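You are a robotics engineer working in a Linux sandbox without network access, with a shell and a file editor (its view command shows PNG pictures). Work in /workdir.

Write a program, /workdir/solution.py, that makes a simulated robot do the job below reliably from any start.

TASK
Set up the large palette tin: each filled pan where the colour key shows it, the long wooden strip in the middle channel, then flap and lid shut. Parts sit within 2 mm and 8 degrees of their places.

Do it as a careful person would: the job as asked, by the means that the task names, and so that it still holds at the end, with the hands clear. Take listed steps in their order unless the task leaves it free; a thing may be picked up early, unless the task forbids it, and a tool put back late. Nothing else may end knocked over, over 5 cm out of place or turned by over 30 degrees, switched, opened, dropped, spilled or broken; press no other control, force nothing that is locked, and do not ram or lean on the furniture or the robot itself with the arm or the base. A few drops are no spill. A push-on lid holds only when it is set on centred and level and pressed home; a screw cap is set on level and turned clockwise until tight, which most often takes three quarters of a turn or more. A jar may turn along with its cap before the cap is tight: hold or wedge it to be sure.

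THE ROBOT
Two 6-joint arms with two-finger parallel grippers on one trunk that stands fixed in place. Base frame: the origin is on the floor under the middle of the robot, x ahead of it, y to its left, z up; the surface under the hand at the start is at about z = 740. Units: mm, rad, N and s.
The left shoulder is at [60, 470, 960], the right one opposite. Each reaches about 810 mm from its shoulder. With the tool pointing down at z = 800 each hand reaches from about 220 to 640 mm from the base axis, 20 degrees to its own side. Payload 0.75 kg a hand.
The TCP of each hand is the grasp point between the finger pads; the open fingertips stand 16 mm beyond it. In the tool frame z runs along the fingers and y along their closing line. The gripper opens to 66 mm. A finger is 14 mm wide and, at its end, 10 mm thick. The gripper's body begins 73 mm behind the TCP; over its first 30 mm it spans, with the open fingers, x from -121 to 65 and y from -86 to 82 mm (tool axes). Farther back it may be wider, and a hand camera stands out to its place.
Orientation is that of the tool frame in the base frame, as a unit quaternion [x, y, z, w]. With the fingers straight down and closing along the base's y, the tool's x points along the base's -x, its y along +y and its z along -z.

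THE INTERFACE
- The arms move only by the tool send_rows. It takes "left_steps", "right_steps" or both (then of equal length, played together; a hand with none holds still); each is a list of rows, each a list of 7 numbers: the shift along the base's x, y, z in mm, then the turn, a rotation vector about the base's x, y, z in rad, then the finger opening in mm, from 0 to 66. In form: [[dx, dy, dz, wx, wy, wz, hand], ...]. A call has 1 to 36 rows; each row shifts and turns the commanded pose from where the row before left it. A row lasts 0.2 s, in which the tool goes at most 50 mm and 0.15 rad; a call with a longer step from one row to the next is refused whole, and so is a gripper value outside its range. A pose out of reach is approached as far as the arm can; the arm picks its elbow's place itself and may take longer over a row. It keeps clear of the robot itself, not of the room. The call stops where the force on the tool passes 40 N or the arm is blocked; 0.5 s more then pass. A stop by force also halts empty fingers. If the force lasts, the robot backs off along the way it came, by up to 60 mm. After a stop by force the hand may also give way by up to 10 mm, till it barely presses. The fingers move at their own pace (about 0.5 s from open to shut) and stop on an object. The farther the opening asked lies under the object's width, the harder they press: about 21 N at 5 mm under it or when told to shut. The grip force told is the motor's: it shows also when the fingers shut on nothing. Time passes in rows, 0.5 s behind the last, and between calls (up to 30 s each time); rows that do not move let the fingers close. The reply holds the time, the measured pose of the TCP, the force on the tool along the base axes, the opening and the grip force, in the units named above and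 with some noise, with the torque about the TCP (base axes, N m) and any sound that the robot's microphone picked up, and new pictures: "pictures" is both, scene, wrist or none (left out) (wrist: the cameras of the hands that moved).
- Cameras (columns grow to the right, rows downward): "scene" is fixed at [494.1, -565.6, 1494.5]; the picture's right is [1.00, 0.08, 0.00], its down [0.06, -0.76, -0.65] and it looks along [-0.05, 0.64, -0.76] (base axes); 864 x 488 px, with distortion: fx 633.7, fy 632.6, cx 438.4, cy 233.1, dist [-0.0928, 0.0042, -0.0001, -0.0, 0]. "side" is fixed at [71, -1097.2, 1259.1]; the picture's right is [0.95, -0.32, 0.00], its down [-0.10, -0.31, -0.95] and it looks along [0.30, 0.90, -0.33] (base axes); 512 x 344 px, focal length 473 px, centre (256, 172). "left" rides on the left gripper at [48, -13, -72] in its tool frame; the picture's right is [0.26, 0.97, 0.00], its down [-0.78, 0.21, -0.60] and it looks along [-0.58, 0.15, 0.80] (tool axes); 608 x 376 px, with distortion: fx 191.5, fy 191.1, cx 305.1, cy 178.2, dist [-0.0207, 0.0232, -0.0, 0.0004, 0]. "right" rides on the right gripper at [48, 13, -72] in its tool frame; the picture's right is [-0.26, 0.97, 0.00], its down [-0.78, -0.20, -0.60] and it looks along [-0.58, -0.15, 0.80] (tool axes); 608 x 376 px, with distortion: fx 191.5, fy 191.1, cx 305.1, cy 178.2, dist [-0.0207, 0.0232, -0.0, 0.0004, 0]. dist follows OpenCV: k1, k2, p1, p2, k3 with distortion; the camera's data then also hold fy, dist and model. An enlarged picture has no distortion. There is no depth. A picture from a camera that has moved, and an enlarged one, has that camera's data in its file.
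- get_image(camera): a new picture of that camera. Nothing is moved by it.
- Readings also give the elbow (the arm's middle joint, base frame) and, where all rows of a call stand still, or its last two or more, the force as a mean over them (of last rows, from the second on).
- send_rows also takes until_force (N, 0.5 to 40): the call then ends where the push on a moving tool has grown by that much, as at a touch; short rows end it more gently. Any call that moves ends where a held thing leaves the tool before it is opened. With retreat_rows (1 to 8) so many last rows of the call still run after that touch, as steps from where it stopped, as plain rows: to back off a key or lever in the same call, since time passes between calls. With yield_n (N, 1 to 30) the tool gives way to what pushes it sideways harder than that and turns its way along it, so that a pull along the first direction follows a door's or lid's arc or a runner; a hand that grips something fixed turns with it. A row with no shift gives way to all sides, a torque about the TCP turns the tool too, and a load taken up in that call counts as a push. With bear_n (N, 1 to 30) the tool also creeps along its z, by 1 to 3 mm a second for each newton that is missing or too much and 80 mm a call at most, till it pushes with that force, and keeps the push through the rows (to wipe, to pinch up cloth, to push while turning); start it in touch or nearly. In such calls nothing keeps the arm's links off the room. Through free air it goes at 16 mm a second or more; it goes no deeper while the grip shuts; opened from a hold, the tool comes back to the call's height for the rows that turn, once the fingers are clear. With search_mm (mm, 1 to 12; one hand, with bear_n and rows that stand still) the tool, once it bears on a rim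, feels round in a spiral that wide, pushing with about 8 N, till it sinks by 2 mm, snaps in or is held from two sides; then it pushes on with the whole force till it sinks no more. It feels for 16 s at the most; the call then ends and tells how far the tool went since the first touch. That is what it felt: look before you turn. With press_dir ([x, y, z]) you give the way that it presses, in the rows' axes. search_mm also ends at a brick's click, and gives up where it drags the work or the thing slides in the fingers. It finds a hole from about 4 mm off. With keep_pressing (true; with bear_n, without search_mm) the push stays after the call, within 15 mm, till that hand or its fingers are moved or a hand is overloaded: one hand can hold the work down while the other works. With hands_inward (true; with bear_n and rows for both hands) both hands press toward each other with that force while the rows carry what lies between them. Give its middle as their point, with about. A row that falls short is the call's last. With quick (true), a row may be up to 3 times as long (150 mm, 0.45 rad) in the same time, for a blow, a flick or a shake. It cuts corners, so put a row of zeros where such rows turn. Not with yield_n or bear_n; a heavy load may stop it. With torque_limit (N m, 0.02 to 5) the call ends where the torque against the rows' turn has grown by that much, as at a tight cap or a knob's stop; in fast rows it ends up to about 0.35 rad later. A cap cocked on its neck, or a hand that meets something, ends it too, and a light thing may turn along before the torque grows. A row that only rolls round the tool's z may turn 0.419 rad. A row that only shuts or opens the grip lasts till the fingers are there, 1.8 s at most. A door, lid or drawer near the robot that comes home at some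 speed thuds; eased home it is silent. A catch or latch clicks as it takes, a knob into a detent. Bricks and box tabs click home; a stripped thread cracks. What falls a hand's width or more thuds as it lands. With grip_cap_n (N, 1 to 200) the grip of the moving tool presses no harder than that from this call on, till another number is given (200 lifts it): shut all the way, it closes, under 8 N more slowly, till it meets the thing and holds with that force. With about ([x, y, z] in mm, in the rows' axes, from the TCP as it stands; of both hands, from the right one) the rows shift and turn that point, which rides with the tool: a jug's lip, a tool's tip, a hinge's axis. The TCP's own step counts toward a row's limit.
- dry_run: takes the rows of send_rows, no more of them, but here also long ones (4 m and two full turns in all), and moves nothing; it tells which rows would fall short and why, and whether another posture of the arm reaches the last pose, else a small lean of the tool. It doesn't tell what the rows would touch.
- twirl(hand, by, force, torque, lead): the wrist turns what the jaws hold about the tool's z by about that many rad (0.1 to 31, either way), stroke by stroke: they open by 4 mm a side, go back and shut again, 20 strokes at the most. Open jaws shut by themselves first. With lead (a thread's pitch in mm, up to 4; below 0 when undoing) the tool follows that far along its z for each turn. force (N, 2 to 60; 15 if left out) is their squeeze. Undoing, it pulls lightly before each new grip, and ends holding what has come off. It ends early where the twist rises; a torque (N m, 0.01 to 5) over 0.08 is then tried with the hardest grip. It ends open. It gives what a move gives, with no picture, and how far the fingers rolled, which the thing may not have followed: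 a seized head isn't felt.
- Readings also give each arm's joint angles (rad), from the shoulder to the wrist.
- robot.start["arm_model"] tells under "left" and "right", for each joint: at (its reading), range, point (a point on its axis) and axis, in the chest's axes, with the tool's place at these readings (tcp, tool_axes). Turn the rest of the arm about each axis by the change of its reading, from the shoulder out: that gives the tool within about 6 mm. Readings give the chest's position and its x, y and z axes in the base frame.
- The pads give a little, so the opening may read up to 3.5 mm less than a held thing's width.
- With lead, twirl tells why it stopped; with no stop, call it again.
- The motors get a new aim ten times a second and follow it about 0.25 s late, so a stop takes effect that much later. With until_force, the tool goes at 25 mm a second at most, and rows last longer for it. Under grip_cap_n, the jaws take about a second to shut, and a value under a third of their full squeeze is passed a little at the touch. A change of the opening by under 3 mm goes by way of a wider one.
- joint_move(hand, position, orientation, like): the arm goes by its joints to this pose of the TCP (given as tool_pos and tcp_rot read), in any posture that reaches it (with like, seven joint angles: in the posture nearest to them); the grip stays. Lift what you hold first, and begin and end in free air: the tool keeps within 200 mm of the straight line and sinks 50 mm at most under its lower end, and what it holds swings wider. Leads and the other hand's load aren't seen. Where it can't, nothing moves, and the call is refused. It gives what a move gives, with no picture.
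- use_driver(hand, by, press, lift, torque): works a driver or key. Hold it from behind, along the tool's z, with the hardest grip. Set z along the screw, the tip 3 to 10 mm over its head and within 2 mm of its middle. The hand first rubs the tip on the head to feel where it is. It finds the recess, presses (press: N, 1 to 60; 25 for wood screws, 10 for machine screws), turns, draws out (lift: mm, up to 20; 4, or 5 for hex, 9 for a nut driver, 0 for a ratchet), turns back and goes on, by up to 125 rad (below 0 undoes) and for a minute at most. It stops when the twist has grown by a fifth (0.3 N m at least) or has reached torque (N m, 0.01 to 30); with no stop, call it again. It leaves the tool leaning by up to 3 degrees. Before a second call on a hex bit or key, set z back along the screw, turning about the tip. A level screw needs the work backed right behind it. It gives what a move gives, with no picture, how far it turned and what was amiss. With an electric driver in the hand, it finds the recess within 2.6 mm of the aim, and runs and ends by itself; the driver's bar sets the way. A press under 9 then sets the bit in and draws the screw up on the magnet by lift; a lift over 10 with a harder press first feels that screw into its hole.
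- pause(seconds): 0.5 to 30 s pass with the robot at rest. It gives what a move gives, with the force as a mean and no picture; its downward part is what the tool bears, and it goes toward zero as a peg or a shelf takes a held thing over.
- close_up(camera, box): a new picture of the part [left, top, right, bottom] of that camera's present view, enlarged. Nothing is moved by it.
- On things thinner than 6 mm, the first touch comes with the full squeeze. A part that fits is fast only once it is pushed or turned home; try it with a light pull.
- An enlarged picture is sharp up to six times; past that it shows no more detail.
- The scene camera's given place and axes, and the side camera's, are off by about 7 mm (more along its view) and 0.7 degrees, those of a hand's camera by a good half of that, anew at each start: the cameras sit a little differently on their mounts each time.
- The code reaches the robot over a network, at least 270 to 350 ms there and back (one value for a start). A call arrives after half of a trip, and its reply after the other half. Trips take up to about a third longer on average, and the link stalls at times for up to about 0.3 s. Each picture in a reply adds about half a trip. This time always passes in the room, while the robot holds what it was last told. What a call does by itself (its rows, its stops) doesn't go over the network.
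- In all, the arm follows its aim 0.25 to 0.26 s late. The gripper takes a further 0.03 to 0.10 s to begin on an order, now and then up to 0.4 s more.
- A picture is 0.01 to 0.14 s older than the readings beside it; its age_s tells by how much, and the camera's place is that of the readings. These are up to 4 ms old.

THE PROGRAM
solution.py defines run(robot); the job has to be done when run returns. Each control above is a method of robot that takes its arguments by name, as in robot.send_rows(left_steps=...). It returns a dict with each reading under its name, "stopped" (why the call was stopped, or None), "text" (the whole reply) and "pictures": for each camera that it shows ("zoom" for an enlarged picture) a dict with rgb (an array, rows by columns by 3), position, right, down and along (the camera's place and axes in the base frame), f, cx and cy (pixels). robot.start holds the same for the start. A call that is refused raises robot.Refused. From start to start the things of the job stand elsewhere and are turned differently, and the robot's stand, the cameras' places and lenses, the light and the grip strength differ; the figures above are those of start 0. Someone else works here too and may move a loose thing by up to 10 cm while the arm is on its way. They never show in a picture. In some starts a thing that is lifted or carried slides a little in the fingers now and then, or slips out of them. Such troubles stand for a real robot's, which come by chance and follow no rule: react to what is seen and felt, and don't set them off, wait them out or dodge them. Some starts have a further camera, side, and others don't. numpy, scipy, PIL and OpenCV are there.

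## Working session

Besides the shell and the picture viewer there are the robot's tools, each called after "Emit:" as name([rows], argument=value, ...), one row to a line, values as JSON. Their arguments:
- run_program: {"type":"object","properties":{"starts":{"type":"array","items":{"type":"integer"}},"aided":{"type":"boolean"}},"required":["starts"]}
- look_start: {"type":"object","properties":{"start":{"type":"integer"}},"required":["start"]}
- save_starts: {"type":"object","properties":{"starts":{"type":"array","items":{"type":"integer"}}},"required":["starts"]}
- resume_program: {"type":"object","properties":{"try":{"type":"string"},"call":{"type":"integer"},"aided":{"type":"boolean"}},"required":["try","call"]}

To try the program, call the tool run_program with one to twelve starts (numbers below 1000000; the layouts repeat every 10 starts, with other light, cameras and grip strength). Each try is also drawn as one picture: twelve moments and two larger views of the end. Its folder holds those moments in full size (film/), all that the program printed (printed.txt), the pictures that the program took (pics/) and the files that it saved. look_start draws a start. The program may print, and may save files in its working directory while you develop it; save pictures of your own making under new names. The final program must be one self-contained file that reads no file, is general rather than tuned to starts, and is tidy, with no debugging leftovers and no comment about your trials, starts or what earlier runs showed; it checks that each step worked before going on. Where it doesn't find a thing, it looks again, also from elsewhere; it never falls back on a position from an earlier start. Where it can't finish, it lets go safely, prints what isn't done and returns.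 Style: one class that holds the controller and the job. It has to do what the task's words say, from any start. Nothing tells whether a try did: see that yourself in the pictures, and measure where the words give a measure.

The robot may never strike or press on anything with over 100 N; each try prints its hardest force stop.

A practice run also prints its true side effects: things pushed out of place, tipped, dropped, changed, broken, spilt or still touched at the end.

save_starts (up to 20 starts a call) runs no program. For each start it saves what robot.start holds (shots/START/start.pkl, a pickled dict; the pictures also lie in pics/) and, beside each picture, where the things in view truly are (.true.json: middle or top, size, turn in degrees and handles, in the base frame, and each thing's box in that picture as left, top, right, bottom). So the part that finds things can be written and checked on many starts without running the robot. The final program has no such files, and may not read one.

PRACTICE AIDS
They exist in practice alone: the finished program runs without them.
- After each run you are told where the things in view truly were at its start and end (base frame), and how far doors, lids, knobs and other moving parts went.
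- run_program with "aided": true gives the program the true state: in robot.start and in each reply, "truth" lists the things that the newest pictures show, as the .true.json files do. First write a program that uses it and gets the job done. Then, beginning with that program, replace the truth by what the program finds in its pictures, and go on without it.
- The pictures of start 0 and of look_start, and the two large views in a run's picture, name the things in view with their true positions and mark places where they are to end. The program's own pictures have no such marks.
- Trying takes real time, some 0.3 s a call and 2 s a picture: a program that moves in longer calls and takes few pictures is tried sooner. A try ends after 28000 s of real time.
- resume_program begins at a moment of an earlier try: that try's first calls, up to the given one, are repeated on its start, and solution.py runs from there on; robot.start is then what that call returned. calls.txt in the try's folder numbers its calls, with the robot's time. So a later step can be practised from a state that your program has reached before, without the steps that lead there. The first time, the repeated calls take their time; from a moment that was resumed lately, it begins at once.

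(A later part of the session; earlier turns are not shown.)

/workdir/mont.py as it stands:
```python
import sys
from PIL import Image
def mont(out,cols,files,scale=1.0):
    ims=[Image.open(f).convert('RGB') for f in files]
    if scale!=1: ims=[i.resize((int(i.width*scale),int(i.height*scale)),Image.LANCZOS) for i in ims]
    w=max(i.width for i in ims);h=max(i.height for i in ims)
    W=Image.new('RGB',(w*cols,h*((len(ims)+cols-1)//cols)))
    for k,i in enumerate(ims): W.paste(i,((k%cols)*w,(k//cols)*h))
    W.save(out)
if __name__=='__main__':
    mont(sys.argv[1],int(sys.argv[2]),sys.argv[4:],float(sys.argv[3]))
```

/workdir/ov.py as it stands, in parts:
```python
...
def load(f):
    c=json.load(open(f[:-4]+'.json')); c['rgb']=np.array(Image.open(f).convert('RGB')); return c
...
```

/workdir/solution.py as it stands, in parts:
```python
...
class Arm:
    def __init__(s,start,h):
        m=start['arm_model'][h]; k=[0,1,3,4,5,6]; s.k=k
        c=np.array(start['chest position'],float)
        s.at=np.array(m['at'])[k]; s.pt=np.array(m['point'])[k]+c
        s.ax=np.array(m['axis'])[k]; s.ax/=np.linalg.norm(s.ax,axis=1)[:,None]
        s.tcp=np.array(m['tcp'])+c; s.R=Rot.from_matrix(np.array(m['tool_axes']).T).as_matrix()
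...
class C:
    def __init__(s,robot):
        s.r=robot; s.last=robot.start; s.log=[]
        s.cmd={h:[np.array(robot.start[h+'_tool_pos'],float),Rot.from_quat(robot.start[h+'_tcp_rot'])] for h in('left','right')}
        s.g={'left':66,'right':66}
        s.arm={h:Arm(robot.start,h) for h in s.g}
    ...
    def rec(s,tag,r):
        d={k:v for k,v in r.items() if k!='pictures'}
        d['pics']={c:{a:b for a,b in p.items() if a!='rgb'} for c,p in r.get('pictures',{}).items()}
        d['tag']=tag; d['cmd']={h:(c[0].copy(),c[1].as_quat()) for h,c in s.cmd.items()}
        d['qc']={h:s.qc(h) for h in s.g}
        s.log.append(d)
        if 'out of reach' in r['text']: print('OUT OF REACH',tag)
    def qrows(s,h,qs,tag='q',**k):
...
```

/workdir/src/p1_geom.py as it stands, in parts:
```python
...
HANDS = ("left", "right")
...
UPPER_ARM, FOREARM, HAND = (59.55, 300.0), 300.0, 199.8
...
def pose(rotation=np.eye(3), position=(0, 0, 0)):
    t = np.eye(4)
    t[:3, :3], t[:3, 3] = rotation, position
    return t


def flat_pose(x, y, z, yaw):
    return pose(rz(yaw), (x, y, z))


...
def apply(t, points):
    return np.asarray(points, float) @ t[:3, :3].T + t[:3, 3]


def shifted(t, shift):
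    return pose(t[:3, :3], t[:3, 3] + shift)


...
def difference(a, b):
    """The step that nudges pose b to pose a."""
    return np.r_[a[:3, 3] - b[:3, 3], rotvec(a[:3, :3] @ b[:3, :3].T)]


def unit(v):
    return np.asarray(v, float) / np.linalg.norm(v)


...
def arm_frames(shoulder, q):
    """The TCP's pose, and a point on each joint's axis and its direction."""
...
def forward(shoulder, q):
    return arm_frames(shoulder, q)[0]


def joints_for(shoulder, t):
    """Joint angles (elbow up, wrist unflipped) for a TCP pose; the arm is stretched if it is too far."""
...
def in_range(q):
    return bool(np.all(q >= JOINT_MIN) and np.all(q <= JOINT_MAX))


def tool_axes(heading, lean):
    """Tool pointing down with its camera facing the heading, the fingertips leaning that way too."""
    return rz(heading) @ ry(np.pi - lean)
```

View /workdir/my/m.png

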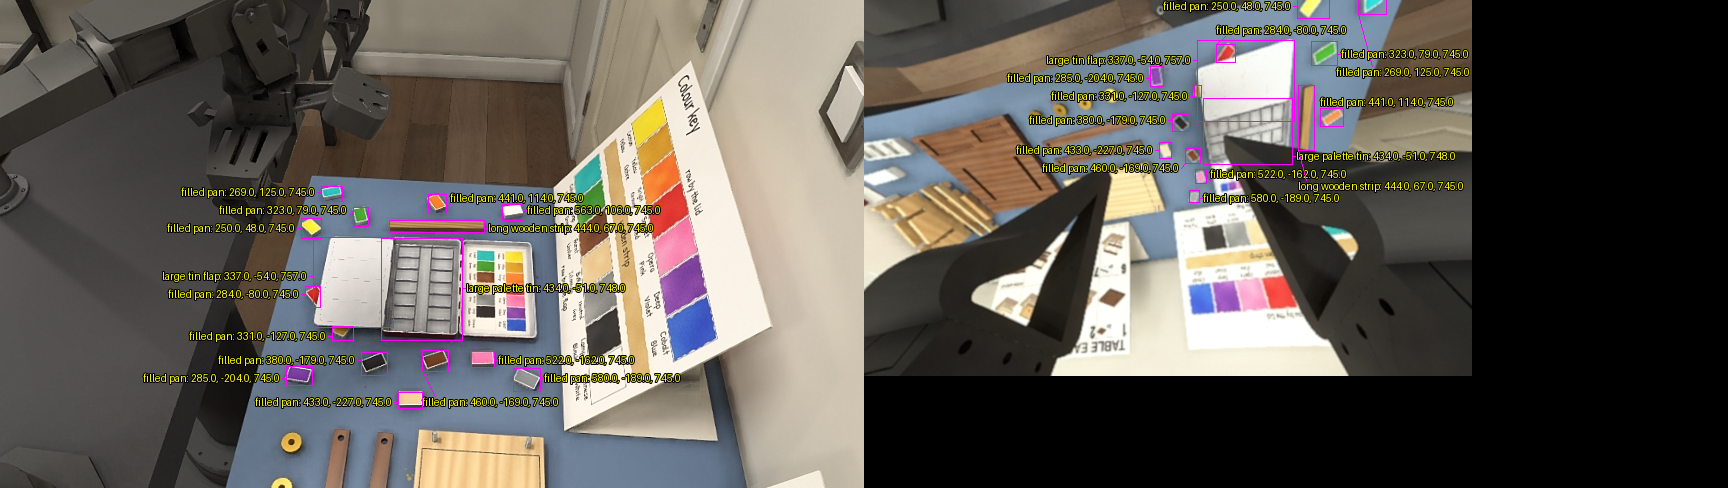

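```bash
cd /workdir; mkdir -p exp; cat > exp/x1.py <<'EOF'

import pickle
from scipy.spatial.transform import Rotation as Rot
class X:
    def __init__(s,robot):
        s.r=robot; s.reading=robot.start; s.log=[]
        ch=np.array(robot.start['chest position'])
        s.sh={h:np.array(robot.start['arm_model'][h]['joints'][1]['point'])+ch if False else np.array([60,470 if h=='left' else -470,0])+ch for h in HANDS}
        s.aim={h:s.read(h) for h in HANDS}; s.gap={h:66 for h in HANDS}
        s.dir={h:np.zeros(6) for h in HANDS}
    def read(s,h): return pose(Rot.from_quat(s.reading[h+'_tcp_rot']).as_matrix(),s.reading[h+'_tool_pos'])
    def q(s,h): return joints_for(s.sh[h],s.read(h))
    def rec(s,tag,h,r):
        d={k:v for k,v in r.items() if k!='pictures'}
        d['pics']={c:{a:b for a,b in p.items() if a!='rgb'} for c,p in r.get('pictures',{}).items()}
        d.update(tag=tag,hand=h,aim=s.aim[h].copy(),qc=joints_for(s.sh[h],s.aim[h]),q=s.q(h),dir=s.dir[h].copy(),sh=s.sh[h])
        s.log.append(d)
        if 'out of reach' in r['text'] or r.get('stopped'): print('TROUBLE',tag,r['text'][:400])
    def play(s,h,qs,tag='q',**k):
        rows=[]
        for q in qs:
            t=forward(s.sh[h],q); rows.append([*difference(t,s.aim[h]),s.gap[h]]); s.aim[h]=t
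        for i in range(0,len(rows),36):
            s.reading=s.r.send_rows(**{h+'_steps':rows[i:i+36]},**k)
        s.rec(tag,h,s.reading)
    def path(s,h,qa,qb):
        sh=s.sh[h]; a,b=forward(sh,qa),forward(sh,qb)
        for n in range(1,80):
            out=[];prev=a;ok=True
            for u in np.arange(1,n+1)/n:
                t=forward(sh,qa+u*(qb-qa))
                w=(1-u)*(a[:3,3]-HAND*a[:3,2])+u*(b[:3,3]-HAND*b[:3,2])
                t[:3,3]=w+HAND*t[:3,2]; t[2,3]=(1-u)*a[2,3]+u*b[2,3]
                d=difference(t,prev); prev=t; out.append(joints_for(sh,t))
                if np.linalg.norm(d[:3])>35 or np.linalg.norm(d[3:])>0.14: ok=False;break
            if ok: return out
    def go(s,h,t,dirs=None,tag='go'):
        q=joints_for(s.sh[h],t); qa=joints_for(s.sh[h],s.aim[h])
        if dirs is None: s.dir[h]=np.sign(q-qa)*(abs(q-qa)>.05); return s.play(h,s.path(h,qa,q)+[q],tag)
        d=dirs*np.array([25,45,25,20,20,20])*1e-3
        s.dir[h]=dirs
        s.play(h,s.path(h,qa,q-d)+[q-d]+[q-d*u for u in (.75,.5,.3,.15,0,0,0)],tag)
    def zoom(s,c,box,h):
        r=s.r.close_up(camera=c,box=box); s.rec('zoom',h,r); return r
def span(sh,t): return np.linalg.norm(t[:3,3]-HAND*t[:3,2]-sh)
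def exp(c,robot):
    rng=np.random.default_rng(1)
    tin=[t for t in robot.start['truth'] if t['name']=='large palette tin'][0]
    print(tin); T=flat_pose(*tin['centre'][:2],740,np.radians(tin['yaw']+90))
    for h,sg in (('left',1),('right',-1)):
        t=pose(tool_axes(0,0),(330,sg*330,1000))
        r=robot.joint_move(hand=h,position=list(t[:3,3]),orientation=list(Rot.from_matrix(t[:3,:3]).as_quat()))
        c.reading=r; c.aim[h]=t; c.rec('jm',h,r); print(r['text'][:900])
        print('after jm',difference(c.read(h),t).round(3))
        c.play(h,[joints_for(c.sh[h],t)]*2); print('after zero',difference(c.read(h),t).round(3))
    for h,sg in (('right',-1),('left',1)):
        n=0; poses=[]
        while len(poses)<36:
            flip=len(poses)>=24
            head=-sg*rng.uniform(-.5,2.0); lean=rng.uniform(0,.55); z=rng.choice([800,815,850,900,960])
            if len(poses)%3==0: head=-sg*np.pi/2; z=800
            R=tool_axes(head+np.pi,-lean*.8) if flip else tool_axes(head,lean)
            t=pose(R,apply(T,[rng.uniform(-40,40),rng.uniform(-70,70),z-740]))
            # put the tin in the free half of the view
            look=R@unit([-.577+.775*.45,0,.802+.597*.45]); cam=apply(t,[48,0,-72]); hit=cam+look*(750-cam[2])/look[2]
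            if z>820: t[:2,3]+=t[:2,3]-hit[:2]
            q=joints_for(c.sh[h],t)
            body=apply(t,[[-121,45,-73],[-121,-45,-73],[65,0,-73],[0,86,-73],[0,-86,-73]])
            if span(c.sh[h],t)>585 or not in_range(q) or abs(q[5])>2.8 or body[:,0].max()>600 or body[:,0].min()<200 or body[:,2].min()<795: continue
            poses.append(t)
        poses=sorted(poses,key=lambda t:joints_for(c.sh[h],t)[5])
        for t in poses:
            if abs(joints_for(c.sh[h],t)[5]-c.q(h)[5])>1:
                for tt in (c.aim[h],t): c.go(h,shifted(tt,[0,0,max(0,900-tt[2,3])]))
            dirs=rng.choice([-1.,1.],6)
            if t[2,3]<820: dirs[1]=1
            c.go(h,t,dirs,'pose'); c.zoom(h,[150,0,460,192],h)
        c.go(h,shifted(c.aim[h],[0,0,max(0,930-c.aim[h][2,3])]))
        c.go(h,pose(tool_axes(0,0),(330,sg*330,1000)))
    c.zoom('scene',[280,200,580,370],h)
def run(robot):
    c=X(robot)
    try: exp(c,robot)
    finally: pickle.dump(c.log,open('log.pkl','wb'))
EOF
cat src/p1_geom.py exp/x1.py > solution.py; python3 -c "
import pickle
for s in range(10):
    d=pickle.load(open(f'shots/{s}/start.pkl','rb')); print(s,d['chest position'],d['chest axes'][0], d['arm_model']['right'].keys() if s==0 else '')
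print(d['arm_model']['right']); print(d.keys())"
```

```text
0 [-0.1, -0.1, 959.9] [1.0, 0.0004, 0.0] dict_keys(['at', 'range', 'point', 'axis', 'slides', 'tcp', 'tool_axes'])
1 [0.0, 0.0, 959.8] [1.0, 0.0004, 0.0] 
2 [0.0, -0.1, 960.0] [1.0, 0.0, 0.0] 
3 [-0.0, -0.0, 960.1] [1.0, 0.0004, 0.0] 
4 [-0.0, 0.0, 960.0] [1.0, 0.0, 0.0] 
5 [-0.0, -0.0, 960.0] [1.0, 0.0004, 0.0] 
6 [-0.0, -0.0, 960.0] [1.0, 0.0004, 0.0] 
7 [-0.0, -0.1, 960.1] [1.0, 0.0, 0.0] 
8 [0.0, 0.0, 960.0] [1.0, 0.0004, 0.0] 
9 [-0.0, 0.0, 959.9] [1.0, 0.0, 0.0] 
{'at': [0.89082, 0.2056, 0.0, 1.34233, 0.00262, 1.61495, 0.88453], 'range': [[-3.05433, 3.05433], [-1.81514, 1.22173], [0.0, 0.0], [0.03491, 3.10669], [-3.05433, 3.05433], [-1.8326, 2.19911], [-3.05433, 3.05433]], 'point': [[60.0, -470.0, -48.0], [60.0, -470.0, 0.0], [60.0, -470.0, 0.0], [135.2, -377.0, 281.5], [260.9, -221.6, 286.1], [323.7, -143.8, 288.4], [322.1, -145.4, 183.7]], 'axis': [[0.0, 0.0, 1.0], [-0.7776, 0.6287, 0.0], [0.0, 0.0, 0.0], [-0.7776, 0.6287, 0.0], [0.6286, 0.7774, 0.0229], [-0.7776, 0.6287, 0.0026], [-0.0153, -0.0149, -0.9998]], 'slides': [False, False, False, False, False, False, False], 'tcp': [320.7, -146.8, 88.7], 'tool_axes': [[-0.9999, -0.0056, 0.0146], [-0.0058, 0.9999, -0.0148], [-0.0145, -0.0148, -0.9998]]}
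dict_keys(['stopped', 'text', 'time', 'left_tool_pos', 'left_tcp_rot', 'left_ft_force', 'left_torque', 'left_finger_gap', 'left_finger_force', 'left_joint angles', 'left_elbow', 'right_tool_pos', 'right_tcp_rot', 'right_ft_force', 'right_torque', 'right_finger_gap', 'right_finger_force', 'right_joint angles', 'right_elbow', 'chest position', 'chest axes', 'pictures', 'arm_model'])
```

Emit:
run_program(starts=[0], aided=true)

```text
start 0: the program ran to its end; ended at 302 s after 157 calls; force stops 0; side effects: none; picture: runs/012_start0/film.png
truly, at the start (base frame, mm): large palette tin middle [434.0, -51.0, 748.0], turned -89.0 degrees; filled pan middle [250.0, 48.0, 745.0], turned 48.0 degrees; filled pan middle [331.0, -127.0, 745.0], turned 157.0 degrees; filled pan middle [441.0, 114.0, 745.0], turned -149.0 degrees; filled pan middle [284.0, -80.0, 745.0], turned 42.0 degrees; filled pan middle [522.0, -162.0, 745.0], turned -85.0 degrees; filled pan middle [285.0, -204.0, 745.0], turned 85.0 degrees; filled pan middle [269.0, 125.0, 745.0], turned -70.0 degrees; filled pan middle [323.0, 79.0, 745.0], turned -160.0 degrees; filled pan middle [460.0, -169.0, 745.0], turned -65.0 degrees; filled pan middle [433.0, -227.0, 745.0], turned 94.0 degrees; filled pan middle [580.0, -189.0, 745.0], turned 66.0 degrees; filled pan middle [380.0, -179.0, 745.0], turned -61.0 degrees; filled pan middle [563.0, 106.0, 745.0], turned 106.0 degrees; long wooden strip middle [444.0, 67.0, 745.0], turned 3.0 degrees; large tin flap middle [337.0, -54.0, 757.0], turned to 180.0 degrees (shut 0.0, open 180.0)
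truly, at the end (base frame, mm): large palette tin middle [434.0, -51.0, 748.0], turned -89.0 degrees; filled pan middle [250.0, 48.0, 745.0], turned 48.0 degrees; filled pan middle [331.0, -127.0, 745.0], turned 157.0 degrees; filled pan middle [441.0, 114.0, 745.0], turned -149.0 degrees; filled pan middle [284.0, -80.0, 745.0], turned 42.0 degrees; filled pan middle [522.0, -162.0, 745.0], turned -85.0 degrees; filled pan middle [285.0, -204.0, 745.0], turned 85.0 degrees; filled pan middle [269.0, 125.0, 745.0], turned -70.0 degrees; filled pan middle [323.0, 79.0, 745.0], turned -160.0 degrees; filled pan middle [460.0, -169.0, 745.0], turned -65.0 degrees; filled pan middle [433.0, -227.0, 745.0], turned 94.0 degrees; filled pan middle [580.0, -189.0, 745.0], turned 66.0 degrees; filled pan middle [380.0, -179.0, 745.0], turned -61.0 degrees; filled pan middle [563.0, 106.0, 745.0], turned 106.0 degrees; long wooden strip middle [444.0, 67.0, 745.0], turned 3.0 degrees; thumb nut middle [295.0, -353.0, 746.0], turned -90.0 degrees
truly, parts that move: large tin flap turns from 0 (shut) to 180 (open) degrees: 180 at the start, 180 to 180 on the way, 180 at the end; large tin lid turns from 0 (shut) to 180 (open) degrees: 180 at the start, 180 to 180 on the way, 180 at the end
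{'name': 'large palette tin', 'centre': [434.0, -51.0, 748.0], 'size': [166.0, 104.0, 16.0], 'yaw': -89.0, 'tilt': 0, 'foot_top_z': [740.0, 756.0]}
time: 1.7
left_tool_pos: [330.1, 329.1, 993.9]
left_tcp_rot: [0.001, 1.0, 0.006, -0.01]
left_ft_force: [6.5, -4.4, 1.6]
left_torque: [0.1, 0.06, 0.08]
left_finger_gap: 66.1
left_finger_force: 0.1
left_joint angles: [0.482, -0.136, 0.0, 1.948, -0.002, 1.354, 0.48]
left_elbow: [74.9, 463.3, 1264.5]
right_tool_pos: [306.5, -177.4, 1061.9]
right_tcp_rot: [-0.002, 1.0, -0.004, -0.005]
right_ft_force: [1.5, 2.6, 3.4]
right_torque: [-0.01, 0.01, -0.01]
right_finger_gap: 66.0
right_finger_force: 0.1
right_joint angles: [0.869, 0.087, 0.0, 1.457, 0.002, 1.611, 0.866]
right_elbow: [114.2, -405.3, 1255.8]
chest position: [-0.1, -0.1, 959.9]
chest axes: [[1.0, 0.0, 0.0], [0.0, 1.0, 0.0], [0.0, 0.0, 1.0]]
after jm [ 1.0e-01 -9.0e-01 -6.1e+00  1.2e-02  2.0e-02 -2.0e-03]
after zero [-2.0e-01 -7.0e-01 -6.4e+00  1.2e-02  2.0e-02 -2.0e-03]
time: 4.8
left_tool_pos: [329.7, 329.5, 993.5]
left_tcp_rot: [0.001, 1.0, 0.006, -0.01]
left_ft_force: [4.8, -3.8, 0.5]
left_torque: [0.05, 0.05, 0.11]
left_finger_gap: 66.1
left_finger_force: 0.1
left_joint angles: [0.482, -0.138, 0.0, 1.951, -0.002, 1.354, 0.48]
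left_elbow: [74.9, 463.3, 1264.5]
right_tool_pos: [329.7, -329.2, 993.8]
right_tcp_rot: [-0.003, 1.0, -0.005, -0.009]
right_ft_force: [5.6, 3.4, 1.2]
right_torque: [-0.07, -0.01, -0.07]
right_finger_gap: 66.0
right_finger_force: 0.0
right_joint angles: [0.482, -0.138, 0.0, 1.951, 0.0, 1.353, 0.476]
right_elbow: [74.2, -462.9, 1263.4]
chest position: [-0.1, -0.1, 959.9]
chest axes: [[1.0, 0.0, 0.0], [0.0, 1.0, 0.0], [0.0, 0.0, 1.0]]
after jm [-3.0e-01  8.0e-01 -6.2e+00 -1.0e-02  1.8e-02  6.0e-03]
after zero [-7.0e-01  6.0e-01 -6.5e+00 -1.0e-02  1.8e-02  6.0e-03]
```

```bash
cd /workdir; mkdir -p data/d12; cp -r runs/012_start0/pics runs/012_start0/log.pkl data/d12/; ls data/d12/pics | head -8; ls data/d12/pics | wc -l; cat > an4.py <<'EOF'
import pickle,numpy as np,sys
exec(open('src/p1_geom.py').read())
np.set_printoptions(precision=1,suppress=True,linewidth=170)
L=pickle.load(open(sys.argv[1],'rb'))
def grav(sh,q):
    t,p,a=arm_frames(sh,q)
    # unit-mass moments of: upper arm middle, forearm middle, wrist, hand com along z, hand com along x
    out=[]
    pts=[(p[1]+p[2])/2,(p[2]+p[3])/2,p[3]+t[:3,2]*80]
    first=[2,3,6]
    for c,n in zip(pts,first):
        out.append([a[j]@np.cross(c-p[j],[0,0,-1]) if j<n else 0 for j in range(6)])
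    out.append([a[j]@np.cross(-t[:3,0]*30,[0,0,-1]) for j in range(6)])
    return np.array(out).T
for h in HANDS:
    P=[d for d in L if d['tag']=='pose' and d['hand']==h]
    E=np.array([d['qc']-d['q'] for d in P])*1e3; D=np.array([d['dir'] for d in P]); G=np.array([grav(d['sh'],d['q']) for d in P])
    for j in range(6):
        g=G[:,j,2]/100; gx=G[:,j,3]/100
        A=np.c_[np.ones(len(P)),D[:,j],g,gx,D[:,j]*abs(g)]
        x=np.linalg.lstsq(A,E[:,j],rcond=None)[0]; r=E[:,j]-A@x
        print(h,j,'coef',x,'rms',r.std().round(2),'range g',g.min().round(2),g.max().round(2), 'E+',E[D[:,j]>0,j].mean().round(1),E[D[:,j]>0,j].std().round(1),'E-',E[D[:,j]<0,j].mean().round(1),E[D[:,j]<0,j].std().round(1))
EOF
python3 an4.py data/d12/log.pkl
```

```text
000_left.json
000_left.png
000_right.json
000_right.png
000_scene.json
000_scene.png
000_side.json
000_side.png
154
left 0 coef [0.3 4.8 0.  0.  0. ] rms 1.57 range g 0.0 0.0 E+ 5.1 1.7 E- -4.4 1.4
left 1 coef [-8.3 -3.6 -2.9 -3.4  3.4] rms 2.78 range g 5.05 6.04 E+ -9.3 2.7 E- -39.8 3.7
left 2 coef [ 67.6  89.9 -26.5  10.1 -28.6] rms 4.89 range g 2.78 3.18 E+ -6.6 7.3 E- -15.0 4.4
left 3 coef [ -1.    1.2 -14.3  -5.1   5.7] rms 3.14 range g -0.36 0.35 E+ -0.4 3.9 E- -2.3 4.1
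left 4 coef [ -0.3   2.2   1.8 -14.4  -3.2] rms 4.93 range g -0.04 0.32 E+ 0.8 5.4 E- -2.8 5.6
left 5 coef [ 0.   5.1 -0.  55.6  0. ] rms 2.93 range g -0.0 0.0 E+ 5.1 2.8 E- -5.1 3.1
right 0 coef [0.6 6.  0.  0.  0. ] rms 1.55 range g 0.0 0.0 E+ 6.5 1.6 E- -5.4 1.5
right 1 coef [-2.4 12.3 -4.1 -4.8  0.7] rms 2.02 range g 4.12 5.73 E+ -8.1 2.5 E- -40.0 0.6
right 2 coef [-7.4  7.8 -0.2  2.1 -0.7] rms 4.07 range g 2.58 3.05 E+ -2.0 3.4 E- -13.9 4.6
right 3 coef [ -0.6   2.2 -14.5  -1.6   0.5] rms 2.92 range g -0.38 0.25 E+ 2.7 3.2 E- -2.0 4.0
right 4 coef [-2.3  0.2  8.  -1.1  1.9] rms 3.11 range g -0.06 0.28 E+ -1.3 2.9 E- -1.9 3.4
right 5 coef [   1.7    3.8    0.  -179.6   -0. ] rms 3.15 range g -0.0 0.0 E+ 5.0 2.8 E- -2.1 3.5
```

```bash
cd /workdir; ls data/d12/pics/*.png | sed -n 5,12p; F=$(ls data/d12/pics/*zoom*.png | awk 'NR%4==1' | head -18); python3 mont.py my/m.png 3 0.8 $F; cat $(ls data/d12/pics/*zoom*.json | head -1)
```

```text
data/d12/pics/010_zoom.png
data/d12/pics/013_zoom.png
data/d12/pics/015_zoom.png
data/d12/pics/018_zoom.png
data/d12/pics/020_zoom.png
data/d12/pics/023_zoom.png
data/d12/pics/025_zoom.png
data/d12/pics/028_zoom.png
{"position": [416.2, -72.8, 977.8], "right": [0.135, -0.9886, -0.0668], "down": [-0.916, -0.1502, 0.3719], "along": [-0.3777, 0.0109, -0.9258], "f": 374.3, "cx": 304.5, "cy": 349.7, "age_s": 0.025}
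```

View /workdir/my/m.png

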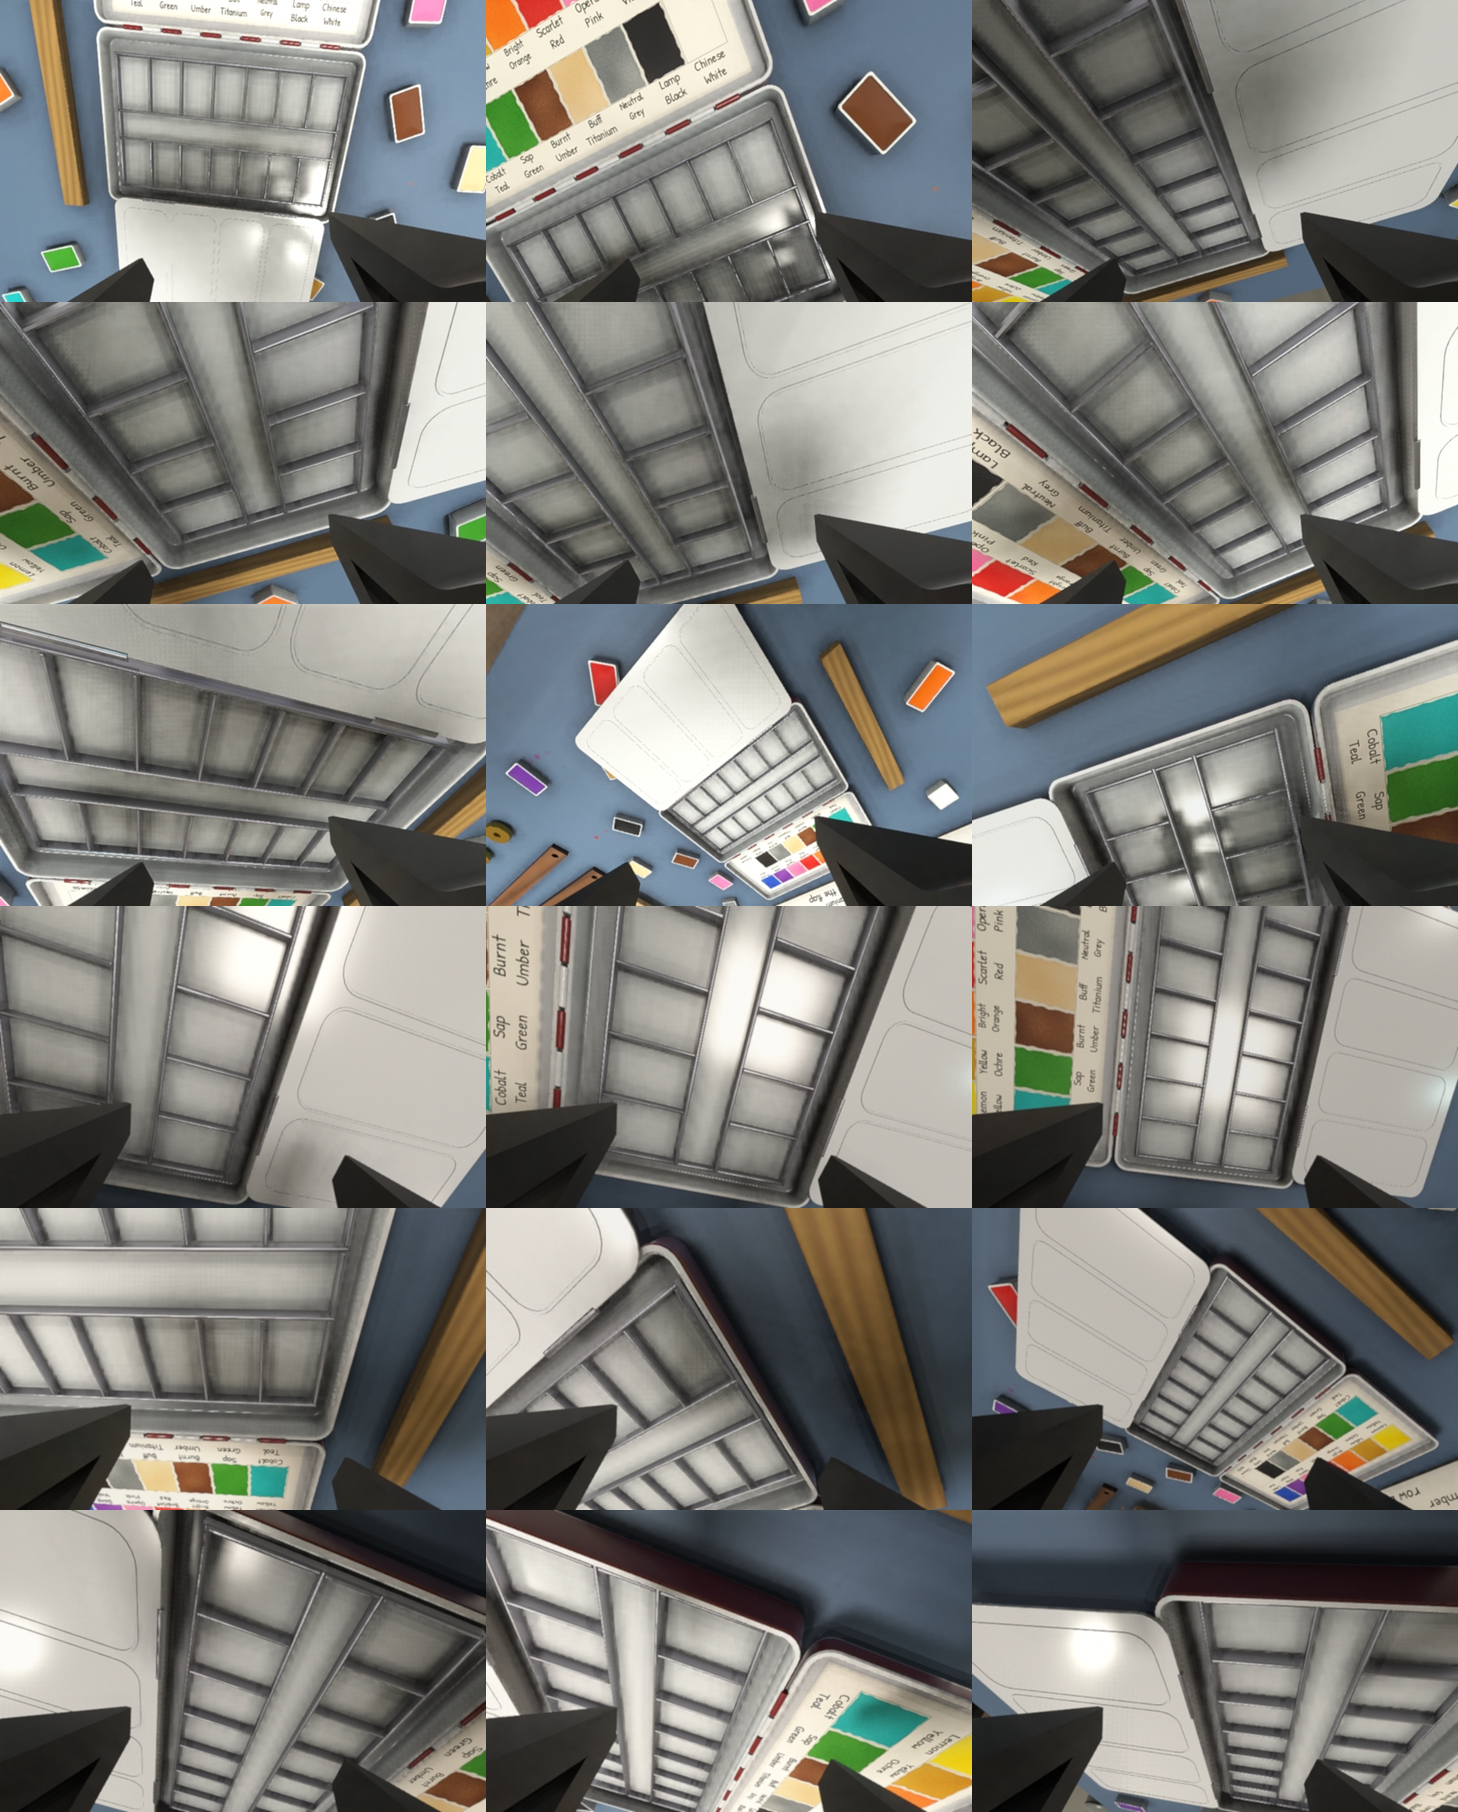

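```bash
cd /workdir; F=($(ls data/d12/pics/*zoom*.png | awk 'NR%4==1' | head -18)); echo ${F[@]}; python3 mont.py my/m.png 2 1.5 ${F[8]} ${F[12]} ${F[17]} ${F[5]}
```

```text
data/d12/pics/010_zoom.png data/d12/pics/020_zoom.png data/d12/pics/030_zoom.png data/d12/pics/040_zoom.png data/d12/pics/050_zoom.png data/d12/pics/060_zoom.png data/d12/pics/070_zoom.png data/d12/pics/080_zoom.png data/d12/pics/090_zoom.png data/d12/pics/105_zoom.png data/d12/pics/114_zoom.png data/d12/pics/124_zoom.png data/d12/pics/133_zoom.png data/d12/pics/142_zoom.png data/d12/pics/151_zoom.png data/d12/pics/160_zoom.png data/d12/pics/169_zoom.png data/d12/pics/178_zoom.png
```

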